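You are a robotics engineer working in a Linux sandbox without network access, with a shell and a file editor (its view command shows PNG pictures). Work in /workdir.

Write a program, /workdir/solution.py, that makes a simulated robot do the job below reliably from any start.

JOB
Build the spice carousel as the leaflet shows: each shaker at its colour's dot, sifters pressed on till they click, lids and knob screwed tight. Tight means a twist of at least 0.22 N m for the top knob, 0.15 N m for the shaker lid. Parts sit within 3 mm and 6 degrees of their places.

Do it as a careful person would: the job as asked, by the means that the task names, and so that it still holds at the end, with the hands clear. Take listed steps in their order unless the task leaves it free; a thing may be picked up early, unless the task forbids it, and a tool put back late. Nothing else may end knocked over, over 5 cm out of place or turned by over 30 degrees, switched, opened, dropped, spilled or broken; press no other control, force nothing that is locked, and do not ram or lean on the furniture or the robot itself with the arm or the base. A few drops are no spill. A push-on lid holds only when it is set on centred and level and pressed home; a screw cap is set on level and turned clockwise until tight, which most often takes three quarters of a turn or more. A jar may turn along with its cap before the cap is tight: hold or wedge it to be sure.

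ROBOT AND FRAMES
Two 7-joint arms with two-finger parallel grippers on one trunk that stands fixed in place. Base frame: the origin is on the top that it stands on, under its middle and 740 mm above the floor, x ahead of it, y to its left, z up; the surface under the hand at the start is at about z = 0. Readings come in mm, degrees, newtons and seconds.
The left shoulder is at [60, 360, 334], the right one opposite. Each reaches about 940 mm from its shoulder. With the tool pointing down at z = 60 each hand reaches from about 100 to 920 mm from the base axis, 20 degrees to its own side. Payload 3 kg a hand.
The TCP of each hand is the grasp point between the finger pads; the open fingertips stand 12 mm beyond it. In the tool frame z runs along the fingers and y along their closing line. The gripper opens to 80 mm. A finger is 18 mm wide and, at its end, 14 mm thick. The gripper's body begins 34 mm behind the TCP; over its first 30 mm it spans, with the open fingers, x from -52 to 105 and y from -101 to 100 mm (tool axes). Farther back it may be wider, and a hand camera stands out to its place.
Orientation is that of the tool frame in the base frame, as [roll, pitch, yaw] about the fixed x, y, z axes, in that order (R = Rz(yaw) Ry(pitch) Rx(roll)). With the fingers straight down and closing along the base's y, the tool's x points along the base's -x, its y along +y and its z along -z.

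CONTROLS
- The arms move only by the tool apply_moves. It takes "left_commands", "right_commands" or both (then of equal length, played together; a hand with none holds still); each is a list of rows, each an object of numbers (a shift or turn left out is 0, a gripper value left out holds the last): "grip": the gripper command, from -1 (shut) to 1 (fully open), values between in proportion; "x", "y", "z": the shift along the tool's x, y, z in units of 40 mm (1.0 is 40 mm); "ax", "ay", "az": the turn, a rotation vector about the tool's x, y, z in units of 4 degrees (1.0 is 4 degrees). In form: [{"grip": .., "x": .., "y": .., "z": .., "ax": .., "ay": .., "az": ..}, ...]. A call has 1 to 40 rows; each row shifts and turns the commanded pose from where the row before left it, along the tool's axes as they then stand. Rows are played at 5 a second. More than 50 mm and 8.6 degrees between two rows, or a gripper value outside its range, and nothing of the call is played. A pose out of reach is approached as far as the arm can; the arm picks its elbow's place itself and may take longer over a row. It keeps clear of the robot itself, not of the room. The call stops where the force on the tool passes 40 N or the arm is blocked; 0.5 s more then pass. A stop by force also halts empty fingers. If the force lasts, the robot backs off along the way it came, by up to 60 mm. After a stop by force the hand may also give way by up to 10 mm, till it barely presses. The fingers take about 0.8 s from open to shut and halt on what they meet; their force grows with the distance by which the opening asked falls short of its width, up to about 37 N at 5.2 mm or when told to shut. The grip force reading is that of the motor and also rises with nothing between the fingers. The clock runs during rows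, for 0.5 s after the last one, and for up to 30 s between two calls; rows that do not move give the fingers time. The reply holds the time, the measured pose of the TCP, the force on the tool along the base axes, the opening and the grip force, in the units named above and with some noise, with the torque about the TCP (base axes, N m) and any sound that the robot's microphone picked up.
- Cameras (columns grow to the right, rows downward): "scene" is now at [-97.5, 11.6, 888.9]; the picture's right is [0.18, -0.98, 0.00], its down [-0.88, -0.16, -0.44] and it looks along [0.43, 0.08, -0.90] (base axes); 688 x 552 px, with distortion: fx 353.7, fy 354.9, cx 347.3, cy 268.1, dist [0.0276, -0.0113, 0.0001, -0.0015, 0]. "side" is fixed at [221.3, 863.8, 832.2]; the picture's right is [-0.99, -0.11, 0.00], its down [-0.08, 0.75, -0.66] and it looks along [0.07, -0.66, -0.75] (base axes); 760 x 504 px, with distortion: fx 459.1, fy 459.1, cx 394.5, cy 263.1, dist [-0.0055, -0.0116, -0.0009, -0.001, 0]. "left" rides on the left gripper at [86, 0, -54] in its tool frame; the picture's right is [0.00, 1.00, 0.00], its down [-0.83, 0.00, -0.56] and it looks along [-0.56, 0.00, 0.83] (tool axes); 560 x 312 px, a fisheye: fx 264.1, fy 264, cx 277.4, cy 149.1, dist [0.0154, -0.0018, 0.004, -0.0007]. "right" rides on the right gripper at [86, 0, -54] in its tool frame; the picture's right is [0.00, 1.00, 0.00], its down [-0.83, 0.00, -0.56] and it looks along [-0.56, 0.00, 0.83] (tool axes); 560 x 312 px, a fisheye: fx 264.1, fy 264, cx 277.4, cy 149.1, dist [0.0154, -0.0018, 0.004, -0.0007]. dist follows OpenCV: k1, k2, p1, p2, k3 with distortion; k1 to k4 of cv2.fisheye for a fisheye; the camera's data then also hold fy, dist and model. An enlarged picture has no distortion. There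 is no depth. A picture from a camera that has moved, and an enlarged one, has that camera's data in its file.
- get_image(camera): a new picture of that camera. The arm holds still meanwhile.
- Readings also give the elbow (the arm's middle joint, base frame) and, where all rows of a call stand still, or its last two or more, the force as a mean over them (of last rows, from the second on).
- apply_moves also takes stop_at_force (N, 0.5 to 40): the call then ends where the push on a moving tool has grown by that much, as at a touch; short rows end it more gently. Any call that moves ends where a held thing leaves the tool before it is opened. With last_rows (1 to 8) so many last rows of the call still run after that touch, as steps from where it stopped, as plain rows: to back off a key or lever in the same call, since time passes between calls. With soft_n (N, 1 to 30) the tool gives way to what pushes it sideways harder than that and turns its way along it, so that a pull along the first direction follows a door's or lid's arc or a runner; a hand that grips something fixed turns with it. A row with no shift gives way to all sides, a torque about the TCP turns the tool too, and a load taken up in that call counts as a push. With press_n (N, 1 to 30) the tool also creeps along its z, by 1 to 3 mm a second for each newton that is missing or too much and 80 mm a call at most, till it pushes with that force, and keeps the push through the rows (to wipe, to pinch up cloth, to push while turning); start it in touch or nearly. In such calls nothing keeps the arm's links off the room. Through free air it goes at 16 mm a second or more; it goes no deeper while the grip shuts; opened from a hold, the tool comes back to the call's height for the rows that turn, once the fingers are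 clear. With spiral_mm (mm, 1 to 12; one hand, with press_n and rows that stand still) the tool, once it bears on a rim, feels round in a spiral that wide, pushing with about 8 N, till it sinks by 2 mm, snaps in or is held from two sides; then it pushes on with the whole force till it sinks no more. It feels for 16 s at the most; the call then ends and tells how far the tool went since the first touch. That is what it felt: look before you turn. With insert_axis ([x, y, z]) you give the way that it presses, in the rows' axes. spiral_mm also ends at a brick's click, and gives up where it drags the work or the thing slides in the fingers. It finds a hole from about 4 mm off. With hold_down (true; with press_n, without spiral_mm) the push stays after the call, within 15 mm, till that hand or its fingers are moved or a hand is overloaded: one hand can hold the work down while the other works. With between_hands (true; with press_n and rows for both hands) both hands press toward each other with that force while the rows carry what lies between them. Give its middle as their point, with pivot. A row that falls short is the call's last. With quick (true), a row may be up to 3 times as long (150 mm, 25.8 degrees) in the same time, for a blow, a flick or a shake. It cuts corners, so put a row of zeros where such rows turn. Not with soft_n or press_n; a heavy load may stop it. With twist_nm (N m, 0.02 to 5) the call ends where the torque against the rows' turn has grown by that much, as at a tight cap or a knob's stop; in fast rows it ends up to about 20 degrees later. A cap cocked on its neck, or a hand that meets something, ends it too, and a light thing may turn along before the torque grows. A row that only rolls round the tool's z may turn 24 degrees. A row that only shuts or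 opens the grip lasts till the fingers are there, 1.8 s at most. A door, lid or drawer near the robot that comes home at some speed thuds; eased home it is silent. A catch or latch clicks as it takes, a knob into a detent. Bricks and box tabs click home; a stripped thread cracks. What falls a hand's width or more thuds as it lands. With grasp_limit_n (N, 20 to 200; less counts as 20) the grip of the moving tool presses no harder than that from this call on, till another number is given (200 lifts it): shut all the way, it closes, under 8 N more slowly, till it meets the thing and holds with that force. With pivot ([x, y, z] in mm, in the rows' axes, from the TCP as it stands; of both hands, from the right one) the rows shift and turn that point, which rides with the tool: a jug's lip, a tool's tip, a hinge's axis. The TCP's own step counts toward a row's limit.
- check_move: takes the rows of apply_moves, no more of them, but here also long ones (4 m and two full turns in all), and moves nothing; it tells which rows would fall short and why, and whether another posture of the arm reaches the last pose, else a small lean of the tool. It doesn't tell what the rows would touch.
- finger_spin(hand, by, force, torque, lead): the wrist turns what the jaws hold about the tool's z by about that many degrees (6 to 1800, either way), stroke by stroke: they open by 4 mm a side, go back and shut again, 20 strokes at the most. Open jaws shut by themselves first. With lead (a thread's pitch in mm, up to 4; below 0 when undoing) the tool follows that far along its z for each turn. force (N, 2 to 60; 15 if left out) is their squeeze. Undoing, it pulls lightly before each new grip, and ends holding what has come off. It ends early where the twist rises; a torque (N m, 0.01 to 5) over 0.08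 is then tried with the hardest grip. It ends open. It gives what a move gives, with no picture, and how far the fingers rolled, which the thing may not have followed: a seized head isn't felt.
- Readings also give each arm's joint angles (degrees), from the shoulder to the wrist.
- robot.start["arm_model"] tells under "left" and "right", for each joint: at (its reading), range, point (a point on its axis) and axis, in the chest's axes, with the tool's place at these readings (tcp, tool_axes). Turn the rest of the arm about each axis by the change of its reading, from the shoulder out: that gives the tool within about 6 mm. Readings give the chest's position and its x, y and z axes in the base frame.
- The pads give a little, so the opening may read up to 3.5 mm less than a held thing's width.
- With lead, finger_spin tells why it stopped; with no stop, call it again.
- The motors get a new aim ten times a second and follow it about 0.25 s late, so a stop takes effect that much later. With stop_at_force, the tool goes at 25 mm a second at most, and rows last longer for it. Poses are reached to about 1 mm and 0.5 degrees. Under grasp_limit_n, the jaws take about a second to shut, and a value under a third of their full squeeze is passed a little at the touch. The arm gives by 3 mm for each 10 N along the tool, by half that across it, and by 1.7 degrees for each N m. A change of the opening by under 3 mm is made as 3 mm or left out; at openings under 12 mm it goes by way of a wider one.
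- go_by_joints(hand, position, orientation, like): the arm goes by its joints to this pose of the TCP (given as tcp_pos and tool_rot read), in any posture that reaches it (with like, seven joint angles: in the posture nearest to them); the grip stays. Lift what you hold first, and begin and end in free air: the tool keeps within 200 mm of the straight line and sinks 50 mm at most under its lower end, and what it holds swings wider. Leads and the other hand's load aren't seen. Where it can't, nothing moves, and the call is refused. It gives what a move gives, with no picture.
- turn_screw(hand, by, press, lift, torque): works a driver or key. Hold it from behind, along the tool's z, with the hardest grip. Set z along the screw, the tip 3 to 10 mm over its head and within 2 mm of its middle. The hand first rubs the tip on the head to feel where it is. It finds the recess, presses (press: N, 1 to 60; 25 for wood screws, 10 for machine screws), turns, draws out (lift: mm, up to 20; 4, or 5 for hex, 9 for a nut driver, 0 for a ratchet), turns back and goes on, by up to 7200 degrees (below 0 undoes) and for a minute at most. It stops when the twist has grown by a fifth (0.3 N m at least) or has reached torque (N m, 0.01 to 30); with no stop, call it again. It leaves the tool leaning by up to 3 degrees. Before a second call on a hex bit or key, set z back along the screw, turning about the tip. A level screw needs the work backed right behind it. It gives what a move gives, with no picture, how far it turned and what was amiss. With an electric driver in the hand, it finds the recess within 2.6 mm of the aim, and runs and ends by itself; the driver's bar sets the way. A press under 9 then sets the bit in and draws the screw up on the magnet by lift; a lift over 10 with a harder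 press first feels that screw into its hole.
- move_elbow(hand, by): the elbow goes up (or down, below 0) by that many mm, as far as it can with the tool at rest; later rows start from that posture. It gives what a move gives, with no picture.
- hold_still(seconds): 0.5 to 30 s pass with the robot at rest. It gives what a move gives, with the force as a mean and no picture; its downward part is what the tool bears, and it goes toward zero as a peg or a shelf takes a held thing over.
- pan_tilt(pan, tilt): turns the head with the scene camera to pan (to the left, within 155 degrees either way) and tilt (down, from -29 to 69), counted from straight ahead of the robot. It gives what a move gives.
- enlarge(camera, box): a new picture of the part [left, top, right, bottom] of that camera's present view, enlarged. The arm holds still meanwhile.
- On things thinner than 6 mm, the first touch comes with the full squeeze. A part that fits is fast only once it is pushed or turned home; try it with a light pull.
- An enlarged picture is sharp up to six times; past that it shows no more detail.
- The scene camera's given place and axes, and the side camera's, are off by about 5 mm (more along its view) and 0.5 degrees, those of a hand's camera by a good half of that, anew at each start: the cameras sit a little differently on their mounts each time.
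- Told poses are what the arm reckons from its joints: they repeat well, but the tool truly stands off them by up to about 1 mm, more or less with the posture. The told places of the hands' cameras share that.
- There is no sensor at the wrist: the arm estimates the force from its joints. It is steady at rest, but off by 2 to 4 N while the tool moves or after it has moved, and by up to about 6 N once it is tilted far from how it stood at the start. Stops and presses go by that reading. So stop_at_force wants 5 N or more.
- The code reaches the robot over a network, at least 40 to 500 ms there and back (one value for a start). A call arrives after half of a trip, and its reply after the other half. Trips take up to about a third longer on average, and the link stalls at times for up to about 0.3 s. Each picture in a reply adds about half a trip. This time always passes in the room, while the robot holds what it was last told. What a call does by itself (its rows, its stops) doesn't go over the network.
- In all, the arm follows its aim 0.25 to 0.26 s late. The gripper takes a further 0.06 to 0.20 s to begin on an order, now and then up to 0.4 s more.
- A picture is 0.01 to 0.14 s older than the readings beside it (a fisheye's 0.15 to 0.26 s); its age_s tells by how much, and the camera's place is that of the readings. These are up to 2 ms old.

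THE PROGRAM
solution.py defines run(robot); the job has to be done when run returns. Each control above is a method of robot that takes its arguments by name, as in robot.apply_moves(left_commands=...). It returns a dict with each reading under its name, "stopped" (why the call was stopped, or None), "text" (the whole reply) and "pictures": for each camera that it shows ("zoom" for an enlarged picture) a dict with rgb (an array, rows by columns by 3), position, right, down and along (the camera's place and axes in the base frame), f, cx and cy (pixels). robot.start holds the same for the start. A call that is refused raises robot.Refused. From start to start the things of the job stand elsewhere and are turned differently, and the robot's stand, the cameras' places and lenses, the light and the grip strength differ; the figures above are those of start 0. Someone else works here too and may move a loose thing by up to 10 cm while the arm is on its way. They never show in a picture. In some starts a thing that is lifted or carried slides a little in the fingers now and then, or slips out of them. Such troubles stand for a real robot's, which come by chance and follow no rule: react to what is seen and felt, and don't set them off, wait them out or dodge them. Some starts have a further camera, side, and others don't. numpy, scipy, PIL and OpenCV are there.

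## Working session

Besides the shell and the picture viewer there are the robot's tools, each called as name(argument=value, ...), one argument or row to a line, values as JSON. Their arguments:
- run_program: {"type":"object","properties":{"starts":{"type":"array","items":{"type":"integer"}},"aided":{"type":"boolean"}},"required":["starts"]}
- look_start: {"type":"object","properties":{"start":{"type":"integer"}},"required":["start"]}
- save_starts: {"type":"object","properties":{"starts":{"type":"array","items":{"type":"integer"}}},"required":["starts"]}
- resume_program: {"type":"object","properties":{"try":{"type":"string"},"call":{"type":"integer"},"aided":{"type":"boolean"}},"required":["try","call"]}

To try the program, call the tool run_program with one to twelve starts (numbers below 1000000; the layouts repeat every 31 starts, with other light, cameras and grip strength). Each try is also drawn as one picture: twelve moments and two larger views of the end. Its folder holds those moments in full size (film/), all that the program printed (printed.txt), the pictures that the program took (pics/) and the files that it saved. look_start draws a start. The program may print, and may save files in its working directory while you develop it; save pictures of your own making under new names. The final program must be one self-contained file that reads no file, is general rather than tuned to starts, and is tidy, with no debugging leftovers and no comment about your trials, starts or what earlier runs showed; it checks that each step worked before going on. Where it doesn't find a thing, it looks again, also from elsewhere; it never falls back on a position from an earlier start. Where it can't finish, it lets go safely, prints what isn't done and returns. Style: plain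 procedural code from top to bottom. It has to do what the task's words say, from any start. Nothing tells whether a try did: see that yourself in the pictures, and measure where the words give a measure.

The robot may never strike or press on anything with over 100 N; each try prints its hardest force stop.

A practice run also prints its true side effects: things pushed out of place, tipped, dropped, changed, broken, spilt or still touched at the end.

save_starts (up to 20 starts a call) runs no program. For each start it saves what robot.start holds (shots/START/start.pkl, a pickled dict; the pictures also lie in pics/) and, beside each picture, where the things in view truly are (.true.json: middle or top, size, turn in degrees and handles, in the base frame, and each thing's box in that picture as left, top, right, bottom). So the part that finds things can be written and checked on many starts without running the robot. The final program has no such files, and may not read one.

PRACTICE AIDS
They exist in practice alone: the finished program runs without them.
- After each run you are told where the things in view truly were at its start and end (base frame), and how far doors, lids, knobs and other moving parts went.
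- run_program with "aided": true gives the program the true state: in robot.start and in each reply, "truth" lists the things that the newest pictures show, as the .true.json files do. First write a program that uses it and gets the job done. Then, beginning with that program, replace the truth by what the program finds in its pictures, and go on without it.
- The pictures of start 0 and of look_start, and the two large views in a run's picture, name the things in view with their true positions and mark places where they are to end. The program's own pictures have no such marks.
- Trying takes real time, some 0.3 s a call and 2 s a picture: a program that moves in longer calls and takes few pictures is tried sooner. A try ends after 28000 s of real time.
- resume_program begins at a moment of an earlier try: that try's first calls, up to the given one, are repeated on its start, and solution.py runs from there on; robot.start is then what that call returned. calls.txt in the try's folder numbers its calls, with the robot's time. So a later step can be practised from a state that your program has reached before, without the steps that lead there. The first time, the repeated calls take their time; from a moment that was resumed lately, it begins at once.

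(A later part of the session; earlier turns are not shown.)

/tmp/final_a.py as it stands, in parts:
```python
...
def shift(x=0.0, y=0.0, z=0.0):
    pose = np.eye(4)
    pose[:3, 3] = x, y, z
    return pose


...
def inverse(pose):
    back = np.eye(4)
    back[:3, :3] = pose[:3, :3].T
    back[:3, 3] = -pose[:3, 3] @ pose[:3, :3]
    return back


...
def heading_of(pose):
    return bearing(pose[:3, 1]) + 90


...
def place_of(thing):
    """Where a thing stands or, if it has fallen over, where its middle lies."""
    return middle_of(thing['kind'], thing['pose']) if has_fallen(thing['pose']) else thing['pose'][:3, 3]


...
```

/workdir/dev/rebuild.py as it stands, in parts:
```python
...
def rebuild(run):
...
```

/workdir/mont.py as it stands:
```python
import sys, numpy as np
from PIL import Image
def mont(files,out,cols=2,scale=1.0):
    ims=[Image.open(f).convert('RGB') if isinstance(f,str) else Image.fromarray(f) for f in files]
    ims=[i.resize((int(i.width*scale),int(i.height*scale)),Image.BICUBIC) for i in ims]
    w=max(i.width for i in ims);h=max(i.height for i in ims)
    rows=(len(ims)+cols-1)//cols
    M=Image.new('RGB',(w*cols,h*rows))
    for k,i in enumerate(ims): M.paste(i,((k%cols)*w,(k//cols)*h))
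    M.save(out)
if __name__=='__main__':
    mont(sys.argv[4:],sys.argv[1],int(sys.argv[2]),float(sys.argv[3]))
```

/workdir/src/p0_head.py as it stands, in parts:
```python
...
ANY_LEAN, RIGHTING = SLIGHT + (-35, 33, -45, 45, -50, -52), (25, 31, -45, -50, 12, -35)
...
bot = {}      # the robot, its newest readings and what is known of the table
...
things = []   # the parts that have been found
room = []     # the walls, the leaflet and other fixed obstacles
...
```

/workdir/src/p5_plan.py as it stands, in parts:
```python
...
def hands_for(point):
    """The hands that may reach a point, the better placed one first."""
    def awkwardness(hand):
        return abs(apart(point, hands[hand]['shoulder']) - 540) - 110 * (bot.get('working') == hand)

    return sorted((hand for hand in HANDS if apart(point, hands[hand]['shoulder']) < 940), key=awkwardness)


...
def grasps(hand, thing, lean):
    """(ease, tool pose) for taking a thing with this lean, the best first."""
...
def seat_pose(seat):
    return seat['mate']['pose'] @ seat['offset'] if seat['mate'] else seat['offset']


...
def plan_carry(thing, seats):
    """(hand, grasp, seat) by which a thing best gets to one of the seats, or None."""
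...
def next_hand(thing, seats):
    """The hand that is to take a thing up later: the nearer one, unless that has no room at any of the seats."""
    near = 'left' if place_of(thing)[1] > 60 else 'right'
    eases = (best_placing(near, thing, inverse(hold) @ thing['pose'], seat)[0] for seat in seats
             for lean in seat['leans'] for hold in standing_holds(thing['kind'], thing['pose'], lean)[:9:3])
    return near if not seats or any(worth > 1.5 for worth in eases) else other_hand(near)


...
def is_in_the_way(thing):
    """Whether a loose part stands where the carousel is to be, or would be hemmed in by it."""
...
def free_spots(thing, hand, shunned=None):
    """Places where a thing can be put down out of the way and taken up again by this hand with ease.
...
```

View /workdir/v/a.png

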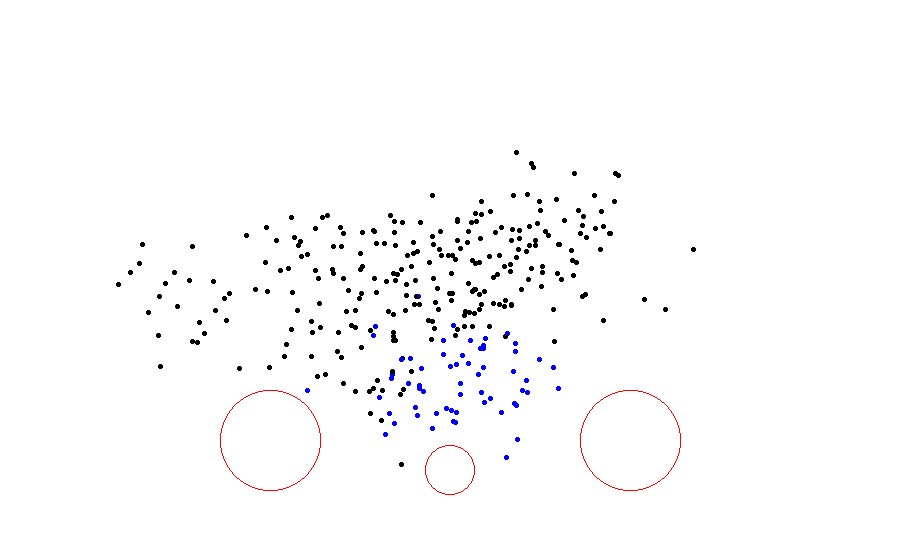

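run_program(
  starts=[142,143,144,22],
)

```text
start 142: the program ran to its end; ended at 2375 s after 1213 calls; force stops 0; side effects: none; picture: runs/049_start142/film.png
truly, at the start (base frame, mm): carousel foot middle [260.0, 113.0, 79.0], turned -124.0 degrees; glide ring middle [12.0, 98.0, 5.0], turned 101.0 degrees; jar rack middle [320.0, 469.0, 31.0], turned 163.0 degrees; handle sleeve middle [448.0, 218.0, 30.0], turned 15.0 degrees; cumin shaker middle [474.0, -318.0, 42.0], turned -86.0 degrees; chilli shaker middle [374.0, -36.0, 42.0], turned -116.0 degrees; garlic shaker middle [341.0, -388.0, 42.0], turned -2.0 degrees; oregano shaker middle [408.0, -109.0, 42.0], turned 161.0 degrees; paprika shaker middle [394.0, -214.0, 42.0], turned -14.0 degrees; top knob middle [333.0, 261.0, 12.0], turned -99.0 degrees; sifter middle [143.0, -80.0, 5.0], turned 91.0 degrees; shaker lid middle [282.0, -15.0, 12.0], turned -88.0 degrees; sifter middle [26.0, -112.0, 5.0], turned 22.0 degrees; shaker lid middle [267.0, -110.0, 12.0], turned -133.0 degrees; sifter middle [156.0, -154.0, 5.0], turned 86.0 degrees; shaker lid middle [322.0, -206.0, 12.0], turned -90.0 degrees
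truly, at the end (base frame, mm): carousel foot middle [340.0, 99.0, 79.0], turned -126.0 degrees; glide ring middle [340.0, 99.0, 18.0], turned 153.0 degrees; jar rack middle [340.0, 100.0, 54.0], turned 42.0 degrees; handle sleeve middle [340.0, 100.0, 115.0], turned 39.0 degrees; cumin shaker middle [384.0, 51.0, 70.0], turned 39.0 degrees; chilli shaker middle [399.0, 128.0, 70.0], turned 113.0 degrees; garlic shaker middle [332.0, 165.0, 70.0], turned 96.0 degrees; oregano shaker middle [275.0, 113.0, 70.0], turned 168.0 degrees; paprika shaker middle [307.0, 42.0, 70.0], turned -32.0 degrees; top knob middle [340.0, 99.0, 157.0], turned 79.0 degrees; sifter middle [307.0, 42.0, 110.0], turned 12.0 degrees; shaker lid middle [399.0, 128.0, 105.0], turned 26.0 degrees; sifter middle [275.0, 113.0, 110.0], turned -152.0 degrees; shaker lid middle [384.0, 51.0, 106.0], turned -64.0 degrees; sifter middle [399.0, 128.0, 110.0], turned 31.0 degrees; shaker lid middle [307.0, 42.0, 106.0], turned -1.0 degrees

start 143: the program ran to its end; ended at 2186 s after 1236 calls; force stops 0; side effects: none; picture: runs/049_start143/film.png
truly, at the start (base frame, mm): carousel foot middle [320.0, 90.0, 79.0], turned -90.0 degrees; glide ring middle [198.0, 116.0, 5.0], turned 28.0 degrees; jar rack middle [353.0, 441.0, 31.0], turned -132.0 degrees; handle sleeve middle [496.0, 60.0, 30.0], turned 16.0 degrees; cumin shaker middle [541.0, -212.0, 42.0], turned -59.0 degrees; chilli shaker middle [414.0, -51.0, 42.0], turned -113.0 degrees; garlic shaker middle [473.0, -320.0, 42.0], turned -72.0 degrees; oregano shaker middle [459.0, -122.0, 42.0], turned -101.0 degrees; paprika shaker middle [452.0, -218.0, 42.0], turned -93.0 degrees; top knob middle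 [480.0, 153.0, 12.0], turned -55.0 degrees; sifter middle [214.0, -37.0, 5.0], turned -35.0 degrees; shaker lid middle [314.0, -49.0, 12.0], turned -149.0 degrees; sifter middle [95.0, -11.0, 5.0], turned 121.0 degrees; shaker lid middle [331.0, -123.0, 12.0], turned -118.0 degrees; sifter middle [61.0, -135.0, 5.0], turned -129.0 degrees; shaker lid middle [258.0, -208.0, 12.0], turned -99.0 degrees
truly, at the end (base frame, mm): carousel foot middle [320.0, 91.0, 79.0], turned -93.0 degrees; glide ring middle [320.0, 91.0, 18.0], turned 24.0 degrees; jar rack middle [320.0, 91.0, 54.0], turned 110.0 degrees; handle sleeve middle [320.0, 91.0, 115.0], turned 36.0 degrees; cumin shaker middle [383.0, 115.0, 70.0], turned 110.0 degrees; chilli shaker middle [318.0, 158.0, 70.0], turned 91.0 degrees; garlic shaker middle [257.0, 108.0, 70.0], turned -18.0 degrees; oregano shaker middle [284.0, 37.0, 70.0], turned -35.0 degrees; paprika shaker middle [362.0, 40.0, 70.0], turned 37.0 degrees; top knob middle [320.0, 91.0, 157.0], turned -60.0 degrees; sifter middle [318.0, 158.0, 110.0], turned 130.0 degrees; shaker lid middle [318.0, 158.0, 105.0], turned -72.0 degrees; sifter middle [284.0, 37.0, 110.0], turned -62.0 degrees; shaker lid middle [362.0, 40.0, 105.0], turned -72.0 degrees; sifter middle [362.0, 40.0, 110.0], turned 177.0 degrees; shaker lid middle [383.0, 115.0, 106.0], turned 83.0 degrees
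438 s: the rack has slipped out of the fingers
483 s: the rack has slipped out of the fingers
526 s: the rack has slipped out of the fingers
649 s: the knob has slipped out of the fingers

start 144: the program ran to its end; ended at 1099 s after 388 calls; force stops 0; side effects: none; picture: runs/049_start144/film.png
truly, at the start (base frame, mm): carousel foot middle [297.0, 278.0, 79.0], turned -97.0 degrees; glide ring middle [203.0, 422.0, 5.0], turned -98.0 degrees; jar rack middle [452.0, 616.0, 31.0], turned 82.0 degrees; handle sleeve middle [400.0, 339.0, 30.0], turned 97.0 degrees; cumin shaker middle [480.0, -138.0, 42.0], turned 9.0 degrees; chilli shaker middle [448.0, 234.0, 42.0], turned 82.0 degrees; garlic shaker middle [451.0, -217.0, 42.0], turned -77.0 degrees; oregano shaker middle [380.0, 110.0, 42.0], turned -117.0 degrees; paprika shaker middle [468.0, 36.0, 42.0], turned -122.0 degrees; top knob middle [469.0, 407.0, 12.0], turned -173.0 degrees; sifter middle [159.0, 286.0, 5.0], turned -15.0 degrees; shaker lid middle [280.0, 160.0, 12.0], turned -55.0 degrees; sifter middle [72.0, 129.0, 5.0], turned -132.0 degrees; shaker lid middle [475.0, 112.0, 12.0], turned 143.0 degrees; sifter middle [254.0, -130.0, 5.0], turned -27.0 degrees; shaker lid middle [297.0, 35.0, 12.0], turned 159.0 degrees
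truly, at the end (base frame, mm): carousel foot middle [297.0, 278.0, 79.0], turned -97.0 degrees; glide ring middle [203.0, 422.0, 5.0], turned -98.0 degrees; jar rack middle [452.0, 616.0, 31.0], turned 82.0 degrees; handle sleeve middle [400.0, 339.0, 30.0], turned 97.0 degrees; cumin shaker middle [601.0, -140.0, 42.0], turned 0.0 degrees; chilli shaker middle [448.0, 234.0, 42.0], turned 82.0 degrees; garlic shaker middle [481.0, -300.0, 42.0], turned -90.0 degrees; oregano shaker middle [380.0, 110.0, 42.0], turned -117.0 degrees; paprika shaker middle [241.0, 41.0, 42.0], turned -90.0 degrees; top knob middle [469.0, 407.0, 12.0], turned -173.0 degrees; sifter middle [159.0, 286.0, 5.0], turned -15.0 degrees; shaker lid middle [280.0, 160.0, 12.0], turned -55.0 degrees; sifter middle [181.0, -120.0, 5.0], turned -112.0 degrees; shaker lid middle [475.0, 112.0, 12.0], turned 143.0 degrees; sifter middle [254.0, -130.0, 5.0], turned -27.0 degrees; shaker lid middle [541.0, -221.0, 12.0], turned 157.0 degrees
324 s: the shaker has slipped out of the fingers
591 s: the right arm finds no way
804 s: no way to take the sifter
834 s: no way to take the sifter
863 s: no way to take the sifter
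893 s: no way to take the sifter
925 s: no way to take the sifter
956 s: no way to take the sifter
985 s: no way to take the sifter
1017 s: no way to take the sifter
1048 s: no way to take the sifter
1078 s: no way to take the sifter
not done: 1 x foot
not done: 1 x ring
not done: 1 x rack
not done: 1 x sleeve
not done: 1 x knob
not done: 5 x shaker
not done: 5 x sifter
not done: 5 x lid

start 22: the program ran to its end; ended at 2595 s after 1197 calls; force stops 0; side effects: none; picture: runs/049_start22/film.png
truly, at the start (base frame, mm): carousel foot middle [133.0, 163.0, 79.0], turned 86.0 degrees; glide ring middle [347.0, 256.0, 5.0], turned 93.0 degrees; jar rack middle [255.0, 519.0, 31.0], turned 164.0 degrees; handle sleeve middle [283.0, 351.0, 30.0], turned 154.0 degrees; cumin shaker middle [562.0, -118.0, 42.0], turned -130.0 degrees; chilli shaker middle [459.0, 212.0, 42.0], turned 90.0 degrees; garlic shaker middle [416.0, -154.0, 42.0], turned -171.0 degrees; oregano shaker middle [457.0, 114.0, 42.0], turned 140.0 degrees; paprika shaker middle [430.0, 0.0, 42.0], turned -164.0 degrees; top knob middle [394.0, 341.0, 12.0], turned -47.0 degrees; sifter middle [374.0, 188.0, 5.0], turned 122.0 degrees; shaker lid middle [345.0, 85.0, 12.0], turned -107.0 degrees; sifter middle [131.0, 16.0, 5.0], turned 60.0 degrees; shaker lid middle [303.0, 16.0, 12.0], turned -106.0 degrees; sifter middle [213.0, -44.0, 5.0], turned -60.0 degrees; shaker lid middle [349.0, -58.0, 12.0], turned 175.0 degrees
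truly, at the end (base frame, mm): carousel foot middle [382.0, 20.0, 79.0], turned 82.0 degrees; glide ring middle [383.0, 20.0, 18.0], turned 89.0 degrees; jar rack middle [382.0, 21.0, 54.0], turned -42.0 degrees; handle sleeve middle [383.0, 20.0, 115.0], turned 166.0 degrees; cumin shaker middle [337.0, -28.0, 70.0], turned -133.0 degrees; chilli shaker middle [415.0, -37.0, 70.0], turned 118.0 degrees; garlic shaker middle [446.0, 34.0, 70.0], turned 10.0 degrees; oregano shaker middle [390.0, 87.0, 70.0], turned 82.0 degrees; paprika shaker middle [322.0, 48.0, 70.0], turned 154.0 degrees; top knob middle [382.0, 20.0, 157.0], turned -45.0 degrees; sifter middle [415.0, -37.0, 110.0], turned -141.0 degrees; shaker lid middle [446.0, 34.0, 105.0], turned 94.0 degrees; sifter middle [337.0, -28.0, 110.0], turned 147.0 degrees; shaker lid middle [322.0, 48.0, 105.0], turned 89.0 degrees; sifter middle [446.0, 34.0, 110.0], turned 110.0 degrees; shaker lid middle [337.0, -28.0, 106.0], turned 2.0 degrees
```

```bash
cd /workdir; cat dev/rebuild.py; cat dev/fake2.py; sed -n 1,80p dev/cases.py; tail -30 runs/049_start144/calls.txt | cut -c1-200
```

```text
import sys, os
sys.argv = sys.argv[:1] + sys.argv[1:]
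_src = open('/workdir/dev/fake.py').read().split("if __name__ == '__main__':")[0]
real_take_in = None
exec(open('/workdir/dev/off.py').read()); real_take_in = take_in; real_scan = scan
exec(_src.replace("exec(open('/workdir/dev/off.py').read())", ''))
def zoom(f):
    j = json.load(open(f)); j['rgb'] = cv2.imread(f.replace('.json', '.png'))[..., ::-1].copy()
    return picture_from(j, told_camera(j), [])
def rebuild(run):
    s = int(run.split('start')[1])
    class R: pass
    robot = R(); robot.start = pickle.load(open('/workdir/shots/%d/start.pkl' % s, 'rb')); robot.Refused = Refused
    set_up(robot); bot['stopped'] = None; bot['attempt'] = 0
    fs = sorted(glob.glob('/workdir/runs/%s/pics/*_zoom.json' % run))
    ov = zoom(fs[0]); map_room(ov)
    for f in fs[1:9]: real_take_in(zoom(f))
    map_clutter(ov, things)
    for hand in HANDS:
        T = hand_pose(*PARK[hand]); setpose(hand, T, posture(hand, T)[0]); hands[hand]['aim'] = T
    return ov
#!/usr/bin/env python3
"""fake2.py START:SEED ...: planner test on layouts 18-21, turned and shifted, with parts pushed to the robot's edge"""
exec(open('/workdir/dev/rebuild.py').read())
FIX = {18: [('rack', 320, 469), ('shaker', 474, -318), ('shaker', 374, -36), ('shaker', 341, -388), ('shaker', 408, -109), ('shaker', 394, -214), ('foot', 260, 113), ('ring', 12, 98), ('sleeve', 448, 218), ('knob', 333, 261), ('sifter', 143, -80), ('sifter', 26, -112), ('sifter', 156, -154), ('sifter', 236, -317), ('sifter', 91, -233), ('lid', 282, -15), ('lid', 267, -110), ('lid', 322, -206), ('lid', 358, -290), ('lid', 430, 330)],
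 19: [('rack', 353, 441), ('foot', 320, 90), ('ring', 198, 116), ('sleeve', 496, 60), ('shaker', 541, -212), ('shaker', 414, -50), ('shaker', 473, -320), ('shaker', 459, -122), ('shaker', 452, -217), ('knob', 480, 153), ('sifter', 214, -36), ('sifter', 95, -11), ('sifter', 61, -135), ('sifter', 163, -238), ('sifter', 183, -362), ('lid', 314, -49), ('lid', 331, -123), ('lid', 258, -208), ('lid', 384, -325), ('lid', 374, -245)],
 20: [('rack', 452, 616), ('foot', 298, 278), ('ring', 203, 422), ('sleeve', 400, 339), ('shaker', 480, -138), ('shaker', 448, 233), ('shaker', 451, -218), ('shaker', 380, 110), ('shaker', 468, 36), ('knob', 469, 407), ('sifter', 159, 286), ('sifter', 72, 129), ('sifter', 254, -130), ('sifter', 172, -86), ('sifter', 150, 40), ('lid', 280, 160), ('lid', 475, 112), ('lid', 297, 35), ('lid', 262, -41), ('lid', 311, -253)]}
def trial2(s, seed):
    rebuild('043_start%d' % s); rng = np.random.default_rng(seed); names = iter(DOTS); placed = []
    M = shift(*rng.normal(0, [40, 60]) * bool(seed)) @ spun(np.eye(4), (300, 0), rng.normal(0, 10) * bool(seed)); tb = bot['table']
    forced = os.environ.get('B')
    order = sorted(FIX[s], key=lambda f: (f[0] != forced, -RADIUS[f[0]]))
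    for n, (kind, x, y) in enumerate(order):
        R_ = RADIUS[kind]
        for k in range(2000):
            p = carry(M, [x, y, 0]) + np.r_[rng.normal(0, 25 + k / 5, 2), 0] * bool(seed)
            if forced and n == 0:
                h = rng.choice(HANDS); p = hands[h]['shoulder'] * [1, 1, 0] + 20 * towards(rng.uniform(-25, 88) * (1 if h == 'right' else -1))
            for c, r in [(hands[h]['shoulder'] * [1, 1, 0], 105) for h in HANDS] + [(np.zeros(3), 72)]:
                if apart(p, c) < r + R_: p = c + (r + R_) * unit(p - c)
            if not seed or (10 < p[0] < tb['back'] - R_ - 30 and tb['right'] + R_ + 30 < p[1] < tb['left'] - R_ - 30 and distance(p + [0, 0, 20], room) > R_ + 12
                    and distance(p + [0, 0, 120], room[2:3]) > R_ and all(apart(p, place_of(o)) > R_ + RADIUS[o['kind']] + 25 for o in placed)): break
        placed.append(dict(kind=kind, pose=shift(*p) @ turn(z=rng.uniform(0, 360)), fitted=False, blur=300, seen=0, name=next(names) if kind == 'shaker' else None))
    near = [(t['kind'], place_of(t)[:2].round().astype(int).tolist()) for t in placed if min(apart(place_of(t), hands[h]['shoulder']) for h in HANDS) < 120 + RADIUS[t['kind']]]
    W.update(truth=placed, log=[], moves=[], strokes=[], calls=0); things[:] = placed
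    t0 = time.time(); out = io.StringIO()
    with contextlib.redirect_stdout(out):
        while due() and persist(advance): pass
        persist(withdraw)
    msgs = [l.split(': ', 1)[1] for l in out.getvalue().splitlines()]
    print(s, seed, 'DUE %s %s' % (due()[0], [place_of(x)[:2].round() for x in loose(due()[0])]) if due() else 'ok', '%.0fs' % (time.time() - t0), 'site', bot['site'] is not None and bot['site'][:2].round(), 'near', near, 'moves', len(W['moves']), {m: msgs.count(m) for m in msgs}, W['log'][:3], flush=True)
    if os.environ.get('V'): print(W['moves'])
if __name__ == '__main__':
    for a in sys.argv[1:]:
        trial2(*map(int, a.split(':')))
exec(open('/workdir/dev/rebuild.py').read())
def end_state(s, site, yaw, shakers, capped, sifters, lids):
    rebuild('043_start%d' % s); things.clear(); bot['site'] = np.r_[site, 0.]
    def add(kind, pose, fitted=True, **k):
        things.append(dict(kind=kind, pose=pose, fitted=fitted, blur=300, seen=0, **k)); return things[-1]
    c = shift(*site); foot = add('foot', c, mate=None); add('ring', c @ shift(z=14.3), mate=foot); rack = add('rack', c @ shift(z=23.3) @ turn(z=yaw), mate=foot)
    sl = add('sleeve', c @ shift(z=85.3), mate=rack); add('knob', c @ shift(z=145.3), mate=sl)
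    for i, p in enumerate(shakers):
        sh = add('shaker', shift(*p, 29.3) @ turn(z=bearing(np.array(p) - site)), mate=rack, spice=list(DOTS)[i])
        if i in capped: add('sifter', sh['pose'] @ shift(z=75.5), mate=sh)
    for p in sifters: add('sifter', shift(*p), False)
    for p in lids: add('lid', shift(*p), False)
    W.update(truth=list(things), log=[], moves=[], strokes=[], calls=0)
CASES = {18: ((340, 99), 41, [(305, 41), (384, 48), (401, 124), (334, 165), (275, 113)], (0, 1, 2), [(238, -318), (95, -235)], [(201, -20), (267, -110), (322, -206), (360, -290), (400, -380)]),
 19: ((320, 90), 114, [(380, 118), (313, 156), (255, 104), (287, 32), (365, 41)], (1, 2, 3), [(460, -440), (163, -238)], [(261, -105), (331, -123), (258, -208), (384, -325), (374, -245)]),
 20: ((421, -79), -40, [(378, -131), (456, -136), (486, -65), (426, -14), (359, -54)], (0, 1, 3, 4), [(159, 286)], [(280, 160), (475, 112), (297, 35), (256, -40), (309, -253)])}
356 954.3 s go_by_joints
357 955.6 s apply_moves
358 955.7 s enlarge
359 971.5 s go_by_joints
360 972.8 s apply_moves
361 972.9 s enlarge
362 983.7 s go_by_joints
363 984.9 s apply_moves
364 985.0 s enlarge
365 1001.4 s go_by_joints
366 1003.4 s apply_moves
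367 1003.5 s enlarge
368 1015.0 s go_by_joints
369 1017.0 s apply_moves
370 1017.1 s enlarge
371 1033.6 s go_by_joints
372 1035.5 s apply_moves
373 1035.7 s enlarge
374 1046.7 s go_by_joints
375 1047.9 s apply_moves
376 1048.0 s enlarge
377 1064.6 s go_by_joints
378 1065.8 s apply_moves
379 1066.0 s enlarge
380 1076.5 s go_by_joints
381 1078.5 s apply_moves
382 1078.6 s enlarge
383 1095.3 s go_by_joints
384 1097.0 s go_by_joints
385 1098.9 s apply_moves
```

View /workdir/runs/049_start144/film.png

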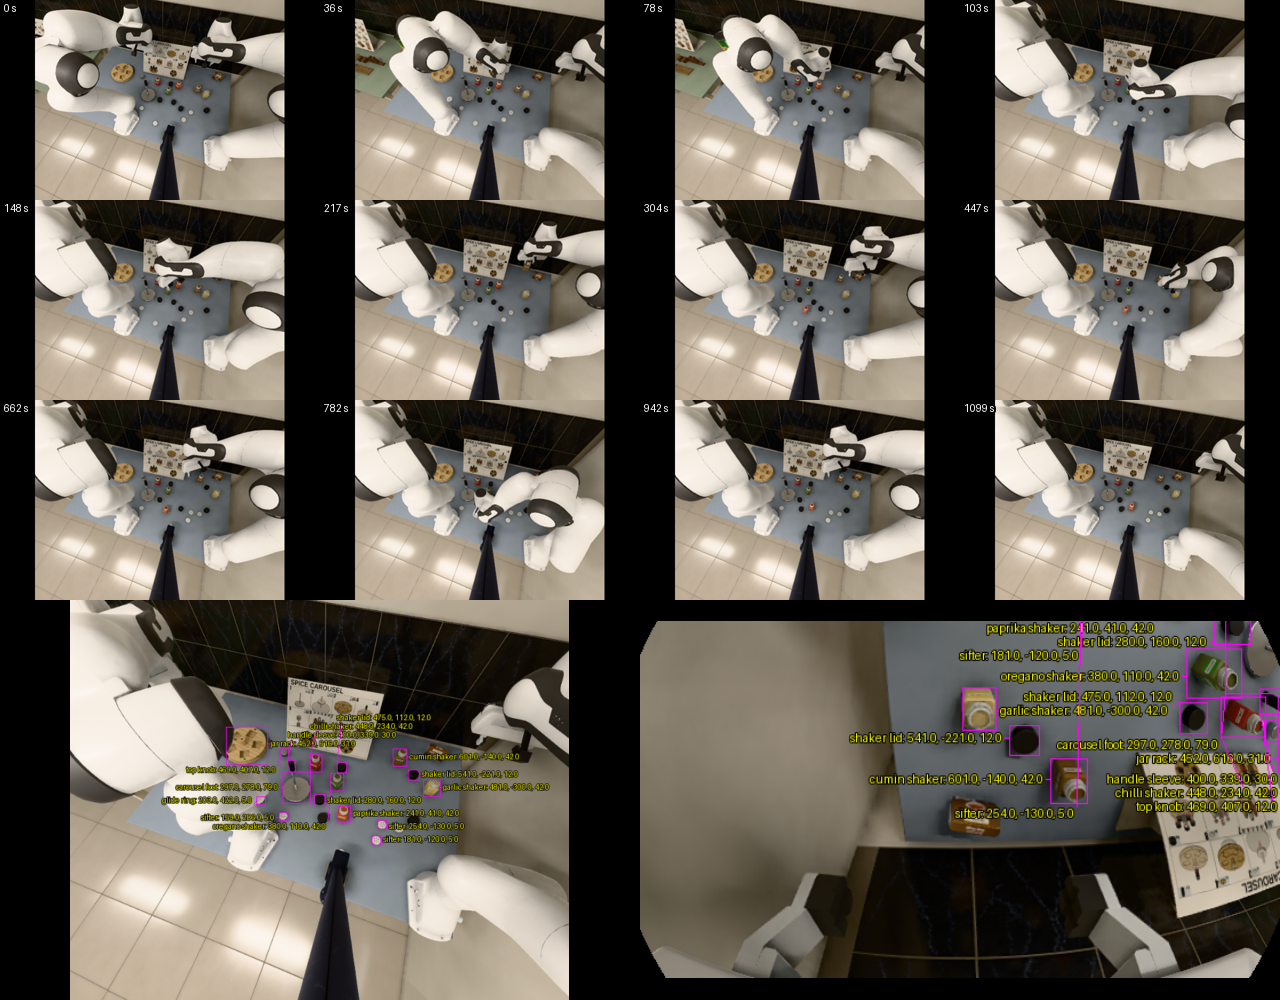

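save_starts(
  starts=[144],
)

```text
shots/144: start.pkl, pics/000_scene.true.json, pics/000_right.true.json, pics/000_left.true.json, pics/000_side.true.json
```

```bash
cd /workdir; cat dev/fake.py; cat dev/off.py; cat dev/probe_near.py; cat dev/debug.py
```

```text
#!/usr/bin/env python3
"""fake.py STATE_START SEED...: runs the planner on a kinematic stand-in for the robot"""
import sys, copy, os, io, contextlib
exec(open('/workdir/dev/off.py').read())
class Refused(Exception): pass
W = dict(truth=[], log=[], calls=0)
def setpose(h, T, joints):
    bot[h + '_tcp_pos'] = T[:3, 3].tolist(); bot[h + '_tool_rot'] = Rotation.from_matrix(T[:3, :3]).as_euler('xyz', degrees=True).tolist()
    bot[h + '_joint angles'] = joints.tolist()
def call(control, **k):
    W['calls'] += 1; bot['time_s'] += 1; bot['stopped'] = None
    if control == 'go_by_joints':
        setpose(k['hand'], pose_of(k['position'], k['orientation']), np.array(k['like']))
    if control == 'apply_moves':
        h = 'left' if 'left_commands' in k else 'right'; T = tool(h); j = joints_of(h)
        for r in k[h + '_commands']:
            T = T @ shift(*[40 * r.get(a, 0) for a in 'xyz']) @ turn(*[4 * r.get(a, 0) for a in ('ax', 'ay', 'az')])
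            if 'grip' in r: bot[h + '_finger_gap'] = (r['grip'] + 1) * 40 or W.get('width', 0)
        j, spare = posture(h, T, j)
        if spare < -1: W['log'].append('LIMIT %s %s %.0f' % (h, T[:3, 3].round(), spare))
        setpose(h, T, j)
    return bot
def snap(hand, point, radius): return dict(point=np.array(point), radius=radius)
def scene_snap(point, radius): return dict(point=np.array(point), radius=radius)
def take_in(p):
    for t in W['truth']:
        if not t['fitted'] and apart(place_of(t), p['point']) < 200:
            t['seen'] = bot['time_s']
            if not any(t is o for o in things): things.append(t)
    bot['time_s'] += 0.1
def locate(hand, thing, reach, swing=0):
    bot['picture'] = None; W['last'] = thing
    return thing['pose'].copy(), 0.8
def fit_in_hand(picture, kind, pose, reach): return pose, 0.8
def snap_load(*a): return None
def read_label(*a): return W['last']['name']
def read_dots(*a): return dict(zip(DOTS, range(5)))
def clicked(): return True
def look_at_seats(*a): pass
def screw_down(hand, seat, stroke, free): W["strokes"].append(int(stroke)); return 9999
_put = put_down
def put_down(hand, spot):
    t = hands[hand]['load']['thing']; W['moves'].append('%s%s>%s' % (t['kind'], place_of(t)[:2].astype(int), seat_pose(spot)[:2, 3].astype(int))); _put(hand, spot)
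_take = take
def take(hand, thing, grasp):
    W['width'] = width_in(thing['kind'], inverse(grasp) @ thing['pose'])
    if has_fallen(thing['pose']): W['moves'].append('LYING %s %s lean %.0f roll %.0f w %.0f' % (thing['kind'], hand, lean_of(grasp), np.degrees(np.arcsin(grasp[2, 1])), W['width']))
    _take(hand, thing, grasp)
_let = let_go
def let_go(hand, *a):
    if abs(lean_of(tool(hand))) > 35: W['moves'].append('DOWN lean %.0f J %s' % (lean_of(tool(hand)), joints_of(hand).round()))
    _let(hand, *a)
def topple(rng, kind):
    x = [t for t in loose(kind)][0]
    others = solids_of(t for t in things if t is not x) + room + trunk
    for k in range(500):
        pose = lying_pose(kind, place_of(x) + rng.normal(0, 45, 3), rng.uniform(0, 360))
        if distance(carry(pose, part_points(kind)), others).min() > 2: x['pose'] = pose; return
def state(s):
    d = sorted(glob.glob('/workdir/runs/01[78]_start%d' % s))[-1]
    for f in sorted(glob.glob(d + '/state_c*.pkl')):
        st = pickle.load(open(f, 'rb'))
        if len(st[0]) >= 20 and st[3].get('site') is None and st[1]['right']['mount'].any(): best = st
    return best, d
def trial(s, seed):
    (t, h, r, b, _, start), d = state(s)
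    class R: pass
    robot = R(); robot.start = start; robot.Refused = Refused
    set_up(robot); ov = load(d + '/e*_overview.pkl'); ov['camera'] = b['head_error'] @ ov['camera']; map_room(ov); map_clutter(ov, t); bot['stopped'] = None
    for hand in HANDS:
        T = hand_pose(*PARK[hand]); setpose(hand, T, posture(hand, T)[0]); hands[hand]['aim'] = T
    rng = np.random.default_rng(seed); names = iter(DOTS); placed = []; left = dict(COUNT)
    for x in sorted(t, key=lambda x: (-RADIUS[x['kind']], x['blur'])):
        if not left[x['kind']]: continue
        left[x['kind']] -= 1
        for k in range(300 if seed else 0):
            p = place_of(x) * [1, 1, 0] + np.r_[rng.normal(0, 50 + k / 5, 2), 0]
            tb = bot['table']; R_ = RADIUS[x['kind']]
            if (distance(p + [0, 0, 20], room + trunk) > R_ + 12 and 80 < p[0] < tb['back'] - R_ - 30 and tb['right'] + R_ + 30 < p[1] < tb['left'] - R_ - 30
                    and distance(p + [0, 0, 120], room[2:3]) > R_ and all(apart(p, place_of(o)) > R_ + RADIUS[o['kind']] + 25 for o in placed)):
                x['pose'] = shift(*p) @ turn(z=rng.uniform(0, 360)); break
        x['pose'][2, 3] = 0; x['seen'] = 0
        if x['kind'] == 'shaker': x['name'] = next(names)
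        placed.append(x)
    W.update(truth=placed, log=[], moves=[], strokes=[], calls=0); things[:] = placed
    t0 = time.time(); out = io.StringIO()
    with contextlib.redirect_stdout(out):
        F = os.environ.get('F')
        while due() and persist(advance):
            if F and due() and due()[0] == {'sleeve': 'sleeve', 'knob': 'knob'}.get(F, 'shaker') and len(fitted('shaker')) in ((0,) if F in ('sleeve', 'knob') else (3,)):
                W['moves'] = []; topple(rng, F)
                ok = persist(gather); print('x: fallen %s %s' % (ok, [place_of(t).round() for t in fallen()])); break
        persist(withdraw)
    msgs = [l.split(': ', 1)[1] for l in out.getvalue().splitlines()]
    print(s, seed, '' if os.environ.get('F') else 'DUE %s %s' % (due()[0], [place_of(x)[:2].round() for x in loose(due()[0])]) if due() else 'ok', '%.0fs' % (time.time() - t0), 'site', bot['site'] is not None and bot['site'][:2].round(), 'moves', len(W['moves']), 'strokes', W['strokes'], {m: msgs.count(m) for m in msgs}, W['log'][:3], flush=True)
    if os.environ.get('V'): print(W['moves'])
if __name__ == '__main__':
    for a in sys.argv[1:]:
        s, seed = map(int, a.split(':')); trial(s, seed)
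# offline helpers: loads the src parts as one namespace
import glob, pickle, sys, time, json
import numpy as np
np.set_printoptions(precision=2, suppress=True, linewidth=170)
for _f in sorted(glob.glob('/workdir/src/p*.py')):
    exec(compile(open(_f).read(), _f, 'exec'))
sys.path.insert(0, '/workdir')
from mont import mont
def oldpic(f, d=np.zeros(6), gap=80):
    p = pickle.load(open(f, 'rb')) if isinstance(f, str) else f
    R = np.c_[p['right'], p['down'], p['along']]; u, _, vt = np.linalg.svd(R)
    C = np.eye(4); C[:3, :3] = u @ vt; C[:3, 3] = p['position']
    C = C @ shift(*d[:3]) @ turn(*d[3:])
    hand = []
    if 'tcp' in p:
        T = np.eye(4); T[:3, 3], T[:3, :3] = p['tcp']; hand = hand_solids(T, gap)
    return dict(rgb=p['rgb'], camera=C, f=p['f'], centre=np.array([p['cx'], p['cy']]), field=edge_field(p['rgb']), hand=hand)
def overlay(pic, items, scale=1.0):
    im = cv2.resize(pic['rgb'], None, fx=scale, fy=scale, interpolation=cv2.INTER_CUBIC)
    for kind, pose in items:
        pts = edges_in_view(pic, kind, pose)[0]
        for u in (project(pic, carry(pose, pts)) + 0.5) * scale - 0.5:
            cv2.circle(im, (int(u[0] * 16), int(u[1] * 16)), 14, (0, 255, 0), -1, cv2.LINE_AA, 4)
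    return im
def startpic(s, cam='scene'):
    p = pickle.load(open('/workdir/shots/%d/start.pkl' % s, 'rb'))['pictures'].get(cam)
    if p is None: return None
    K = np.array([[p['f'], 0, p['cx']], [0, p['fy'], p['cy']], [0, 0, 1]]); K2 = K.copy(); K2[1, 1] = p['f']
    rgb = cv2.undistort(p['rgb'], K, np.array(p['dist']), None, K2)
    return picture_from(dict(p, rgb=rgb), told_camera(p), [])
def topview(pic, z=0, x=(-50, 900), y=(-750, 900), res=2.5):
    X, Y = np.meshgrid(np.arange(x[1], x[0], -res), np.arange(y[1], y[0], -res), indexing='ij')
    return sample(pic['rgb'], project(pic, np.dstack([X, Y, 0 * X + z])))
def truth_of(s):
    seen = {}
    for f in glob.glob(f'/workdir/shots/{s}/pics/*.true.json'):
        for t in json.load(open(f))['things']: seen[(t['name'], tuple(t['centre']))] = t
    short = {'carousel foot': 'foot', 'glide ring': 'ring', 'jar rack': 'rack', 'handle sleeve': 'sleeve', 'top knob': 'knob', 'shaker lid': 'lid', 'sifter': 'sifter'}
    return [(short.get(n, 'shaker'), n.split()[0], np.array(c[:2]), t['yaw']) for (n, c), t in seen.items()]
def survey_of(s):
    d = pickle.load(open(sorted(glob.glob('/workdir/runs/*_start%d/survey.pkl' % s))[-1], 'rb'))
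    for p in d['pics']: p['field'] = edge_field(p['rgb'])
    return d
def load(f):
    f = sorted(glob.glob(f))[-1]; p = pickle.load(open(f, 'rb'))
    p['rgb'] = cv2.imdecode(p['jpg'], 1); p['field'] = edge_field(p['rgb']); return p
def show(run, numbers, cols=3, scale=0.75, plain=False):
    ims = []
    for n in numbers:
        p = load('/workdir/runs/%s/e%03d_*.pkl' % (run, n)); im = p['rgb'].copy()
        for kind, pose in ([] if plain else p['items']):
            pts = edges_in_view(p, kind, pose)[0][::2]
            for u in project(p, carry(pose, pts)): cv2.circle(im, (int(u[0] * 16), int(u[1] * 16)), 16, (0, 255, 0), -1, cv2.LINE_AA, 4)
        cv2.putText(im, str(n), (5, 25), 0, 0.9, (255, 255, 0), 2); ims.append(im)
    mont(ims, '/workdir/v/a.png', cols, scale)

def run(robot):
    set_up(robot); survey()
    bot['site'] = choose_site(loose('foot')[0])
    def nearness(t): return min(apart(place_of(t), hands[h]['shoulder']) for h in HANDS)
    def step():
        t = fresh('sifter', nearness); log('near', nearness(t), place_of(t))
        if nearness(t) < 140: set_aside(t)
    for k in range(4): _persist(step)
    _persist(withdraw)


# ================================================================ development logging
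import pickle, os, time, traceback
np.set_printoptions(precision=1, suppress=True, linewidth=200)
DBG = dict(n=0, depth=0)
def log(*a):
    with open('log.txt', 'a') as f: print('%6.1f c%d' % (bot.get('time_s', 0), DBG.get('calls', 0)), ' ' * DBG['depth'], *a, file=f)
def ps(pose): return '(%.1f %.1f %.1f y%.1f t%.1f)' % (*pose[:3, 3], bearing(pose[:3, 0]), tilt_of(pose))
def hs(pose): return '(%.1f %.1f %.1f h%.1f l%.1f)' % (*pose[:3, 3], heading_of(pose), lean_of(pose))
def keep(pic, name, items=(), **extra):
    DBG['n'] += 1
    d = {k: v for k, v in pic.items() if k not in ('field', 'rgb')}
    d.update(jpg=cv2.imencode('.jpg', pic['rgb'], [1, 93])[1], items=[(k, p.copy()) for k, p in items], **extra)
    pickle.dump(d, open('e%03d_%s.pkl' % (DBG['n'], name), 'wb'))
    return 'e%03d' % DBG['n']
def traced(name, before=None, after=None):
    inner = globals()[name]
    def outer(*a, **k):
        if before: log(name, before(*a, **k)); DBG['depth'] += 1
        try: r = inner(*a, **k)
        except Exception as e:
            if not getattr(e, 'logged', 0): log('!!', name, repr(e)[:300]); e.logged = 1
            raise
        finally:
            if before: DBG['depth'] -= 1
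        if after: log(name, '->', after(r, *a, **k))
        return r
    globals()[name] = outer
_call = call
def call(control, **k):
    r = _call(control, **k); DBG['calls'] = DBG.get('calls', 0) + 1
    std = ('time_s', 'left_', 'right_', 'chest', 'head', 'left joints', 'right joints', 'stopped in', 'stops so far')
    rest = [l[:200] for l in r['text'].splitlines() if not l.startswith(std)] if control != 'enlarge' else []
    if r['stopped'] or rest:
        h = k.get('hand') or ('left' if 'left_commands' in k else 'right')
        log('  .', (r['stopped'] or '').split(';')[0].replace('the force on the tool changed by as much as was asked', 'touch')[11:170], rest or '', hs(tool(h)), 'F', r[h + '_wrist_force'], 'M', r[h + '_moment'], 'gap', gap_of(h))
    return r
def st(h): return '%s F%s M%s gap %s' % (hs(tool(h)), bot[h + '_wrist_force'], bot[h + '_moment'], gap_of(h))
traced('take_in', None, lambda r, p: keep(p, 'wide', [(t['kind'], t['pose']) for t in things], room=room + trunk, fitted=[(t['kind'], t['pose']) for t in fitted()]) + ' ' + ' '.join('%s(%.0f,%.0f)' % (t['kind'], *place_of(t)[:2]) for t in loose() if t['seen'] == bot['time_s'] and 'tool' in p) + ' | %d loose' % len(loose()))
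traced('locate', None, lambda r, h, t, *a: '%s %s %s was %s w %.2f' % (keep(bot['picture'], t['kind'], [(t['kind'], r[0])], guess=t['pose'], others=[(o['kind'], o['pose']) for o in things if o is not t]), t['kind'], ps(r[0]), ps(t['pose']), r[1]))
traced('fit_in_hand', None, lambda r, p, kind, pose, reach: '%s %s reach %s shift %s turn %s w %.2f' % (keep(p, 'held' + kind, [(kind, r[0])], guess=pose), kind, reach, (r[0][:3, 3] - pose[:3, 3]) @ p['tool'][:3, :3], rotation_vector(r[0] @ inverse(pose)) @ p['tool'][:3, :3], r[1]))
traced('calibrate', lambda h: h, lambda r, h: np.array2string(hands[h]['mount'], precision=2))
traced('correct_head', None, lambda r, o, f: '%s %s leaflet %s table %s' % (keep(o, 'overview', room=list(room)), ps(bot['head_error']), ps(inverse(room[2][0])), [float(bot['table'][k]) for k in ('back', 'right', 'left')]))
traced('choose_site', None, lambda r, f: '%s foot %s' % (r, place_of(f)))
traced('plan_carry', None, lambda r, t, s: '%s %s %s' % (t['kind'], place_of(t), r and (r[0], hs(r[1]), ps(seat_pose(r[2])))))
traced('next_part', lambda k: '=========== ' + k); traced('fit_screwed'); traced('fit_sifter'); traced('fit_stacked'); traced('grip_anew', None, lambda r, h, *a: st(h))
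traced('take', lambda h, t, g: h + ' ' + t['kind'], lambda r, h, *a: st(h))
traced('bring', lambda h, s: h, lambda r, h, s: 'stroke %s over %.1f off %s %s J %s' % (r, height_over(h, s), ((tool(h) @ hands[h]['load']['grip'])[:2, 3] - seat_pose(s)[:2, 3]), st(h), joints_of(h).round()))
traced('tighten', None, lambda r, h, c, asked, angle, torque: '%s angle %s limit %.2f %s' % (r, angle, torque, st(h)))
traced('screw_down', None, lambda r, h, *a: '%s %s' % (r, st(h)))
traced('twist', None, lambda r, h, asked: '%.2f lag %.1f Fz %.1f %s' % (r, wrap(heading_of(tool(h)) - asked), push_of(h), hs(tool(h))))
traced('press_sifter', None, lambda r, h, l: '%s' % clicked())
traced('read_dots', None, lambda r, *a: r)
traced('read_label', None, lambda r, *a: r)
traced('put_down', lambda h, s: '%s %s' % (h, seat_pose(s)[:2, 3]))
traced('lower_onto', None, lambda r, h, s, *a: '%s over %.1f %s' % (r, height_over(h, s), st(h)))
traced('recover', lambda: '')
traced('scan_fallen', None, None); traced('set_aside', lambda t, *a: '%s %s' % (t['kind'], ps(t['pose'])))
_sf = scan_fallen
def scan_fallen(p, kinds, s):
    r = _sf(p, kinds, s)
    if kinds: log('scan_fallen', kinds, [(t['kind'], place_of(t).round(), round(bearing(t['pose'][:3, 2])), round(t['blur'])) for t in r])
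    return r
_lose = lose_sight_of
def lose_sight_of(t): log('lose_sight_of', t['kind'], place_of(t)); _lose(t)
traced('find_carousel', lambda: ''); traced('search', None, None); traced('travel', None, None); traced('check_seated', None, None)
_persist = persist
def persist(step, *a):
    pickle.dump((things, hands, room, {k: v for k, v in bot.items() if k not in ('robot', 'pictures', 'picture')}, DBG, bot['robot'].start, trunk), open('state_c%04d.pkl' % DBG.get('calls', 0), 'wb'))
    return _persist(step, *a)
RESUME = None
def restore(robot):
    t, h, r, b, d, start, *rest = pickle.load(open(RESUME, 'rb'))
    trunk[:] = rest[0] if rest else r[3:11]
    r = r if rest else r[:3] + r[11:]
    now = {k: v for k, v in robot.start.items() if k != 'pictures'}
    robot.start.update(start)
    things[:] = t; hands.update(h); room[:] = r; bot.update(b, robot=robot); bot.setdefault('last_seen', bot.get('last seen', np.zeros(3))); bot.update(now); DBG.update(d)
    for k in HANDS: hands[k]['aim'] = tool(k)
_set_up, _survey = set_up, survey
def set_up(robot): restore(robot) if RESUME else _set_up(robot)
def survey(): return RESUME or _survey()
_run = run
def run(robot):
    t0 = time.process_time()
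    try: _run(robot)
    except Exception: log(traceback.format_exc()); raise
    log('END cpu %.0f' % (time.process_time() - t0), [(t['kind'], t.get('spice'), ps(t['pose'])) for t in fitted()])
_swing = swing_to
def swing_to(h, p, halvings=2):
    n = DBG.get('calls', 0); _swing(h, p, halvings)
    if halvings == 2 and (DBG.get('calls', 0) > n + 1 or abs(joints_of(h)[2]) > 15): log('swing_to odd', h, DBG.get('calls', 0) - n, hs(p), joints_of(h).round())
STEPS = 999
_persist2 = persist
def persist(step, *a):
    global STEPS
    if step is advance:
        STEPS -= 1
        if STEPS < 0: return False
    return _persist2(step, *a)
```

```bash
cd /workdir; cat > /tmp/t144.py <<'E'
exec(open('/workdir/dev/rebuild.py').read())
ov = rebuild('049_start144')
print([(t['kind'], place_of(t)[:2].round().astype(int).tolist()) for t in things])
print('room', [(inverse(s[0])[:3,3].round(), s[1].round(), s[2]) for s in room[2:]])
P=[('rack', 452, 616), ('foot', 297, 278), ('ring', 203, 422), ('sleeve', 400, 339), ('shaker', 601, -140), ('shaker', 448, 234), ('shaker', 481, -300), ('shaker', 380, 110), ('shaker', 241, 41), ('knob', 469, 407), ('sifter', 159, 286), ('sifter', 181, -120), ('sifter', 254, -130), ('sifter', 172, -186), ('sifter', 150, 40), ('lid', 280, 160), ('lid', 475, 112), ('lid', 541, -221), ('lid', 262, -41), ('lid', 311, -253)]
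foot0 = dict(kind='foot', pose=shift(297,278), fitted=False)
things[:] = [dict(kind=k, pose=shift(x,y), fitted=False, blur=300, seen=0) for k,x,y in P]
bot['site']=np.array([421.,-79,0])
print('in way', [(t['kind'], place_of(t)[:2]) for t in things if t['kind']!='foot' and is_in_the_way(t)])
s=things[10]
for lean in ANY_LEAN:
    print(lean, [(h, [(round(w,1), round(heading_of(p))) for w,p in grasps(h,s,lean)[:3]]) for h in hands_for(place_of(s))])
f=things[1]
for lean in ANY_LEAN:
    print('foot',lean, [(h, [(round(w,1), round(heading_of(p))) for w,p in grasps(h,f,lean)[:2]]) for h in hands_for(place_of(f))])
sp=free_spots(f,next_hand(f,()),s)
print([seat_pose(x)[:2,3] for x in sp[0]])
print(plan_carry(f,sp[0]))
E
python3 /tmp/t144.py
```

```text
[('sifter', [257, -132]), ('sifter', [175, -88]), ('lid', [261, -42]), ('sifter', [161, 283]), ('sifter', [75, 126]), ('lid', [283, 157]), ('lid', [315, -255]), ('shaker', [455, -220]), ('shaker', [484, -140]), ('lid', [300, 33]), ('foot', [300, 276]), ('shaker', [471, 33]), ('shaker', [383, 108]), ('shaker', [451, 231]), ('lid', [478, 110]), ('rack', [453, 612]), ('knob', [470, 403]), ('sleeve', [402, 336])]
room [(array([677., 225., 109.]), array([152., 214.,  66.]), 0.0), (array([ 718., -320.,   49.]), array([48., 55., 49.]), 4)]
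in way [('lid', array([262., -41.]))]
0 [('right', []), ('left', [])]
-12 [('right', []), ('left', [])]
12 [('right', []), ('left', [])]
-25 [('right', []), ('left', [])]
25 [('right', []), ('left', [])]
-35 [('right', []), ('left', [])]
33 [('right', [(np.float64(1.6), -60), (np.float64(-0.1), -70)]), ('left', [])]
-45 [('right', []), ('left', [])]
45 [('right', []), ('left', [])]
-50 [('right', [(np.float64(2.0), 120), (np.float64(1.9), 110), (np.float64(0.4), 140)]), ('left', [(np.float64(2.4), 120), (np.float64(2.2), 110), (np.float64(0.8), 140)])]
-52 [('right', [(np.float64(2.4), 120), (np.float64(2.1), 110), (np.float64(0.5), 140)]), ('left', [(np.float64(2.9), 120), (np.float64(2.5), 110), (np.float64(0.9), 140)])]
foot 0 [('right', [(np.float64(10.1), -50), (np.float64(10.1), -40)]), ('left', [])]
foot -12 [('right', [(np.float64(6.5), 200), (np.float64(6.3), 190)]), ('left', [])]
foot 12 [('right', [(np.float64(13.8), -60), (np.float64(13.8), -50)]), ('left', [])]
foot -25 [('right', [(np.float64(13.8), 200), (np.float64(13.8), 190)]), ('left', [(np.float64(6.9), 160), (np.float64(6.8), 170)])]
foot 25 [('right', [(np.float64(13.9), -70), (np.float64(13.8), -60)]), ('left', [(np.float64(6.3), -20), (np.float64(6.3), -10)])]
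foot -35 [('right', [(np.float64(13.7), 170), (np.float64(13.7), 160)]), ('left', [(np.float64(14.0), 160), (np.float64(14.0), 170)])]
foot 33 [('right', [(np.float64(13.9), -80), (np.float64(13.9), -70)]), ('left', [(np.float64(13.5), -60), (np.float64(13.5), -50)])]
foot -45 [('right', [(np.float64(13.7), 160), (np.float64(13.7), 150)]), ('left', [(np.float64(14.0), 160), (np.float64(14.0), 150)])]
foot 45 [('right', [(np.float64(13.9), -70), (np.float64(13.8), -60)]), ('left', [(np.float64(13.6), -70), (np.float64(13.5), -60)])]
foot -50 [('right', [(np.float64(13.7), 160), (np.float64(13.7), 150)]), ('left', [(np.float64(14.0), 160), (np.float64(14.0), 150)])]
foot -52 [('right', [(np.float64(13.7), 150), (np.float64(13.6), 140)]), ('left', [(np.float64(14.0), 150), (np.float64(13.9), 140)])]
[array([420., -60.]), array([ 380., -160.]), array([660., 560.]), array([660., 660.]), array([  60., -140.]), array([ 260., -360.]), array([ 360., -360.])]
('right', array([[  0.64,  -0.77,  -0.  , 297.  ],
       [ -0.77,  -0.64,  -0.  , 278.  ],
       [  0.  ,   0.  ,  -1.  , 128.  ],
       [  0.  ,   0.  ,   0.  ,   1.  ]]), {'mate': None, 'offset': array([[  1.,   0.,   0., 420.],
       [  0.,   1.,   0., -60.],
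       [  0.,   0.,   1.,   0.],
       [  0.,   0.,   0.,   1.]]), 'attitude': array([[1., 0., 0., 0.],
       [0., 1., 0., 0.],
       [0., 0., 1., 0.],
       [0., 0., 0., 1.]]), 'meets': 0, 'rests': 0, 'leans': (0, -12, 12, -25, 25, -35, 33, -45, 45, -50, -52)})
```

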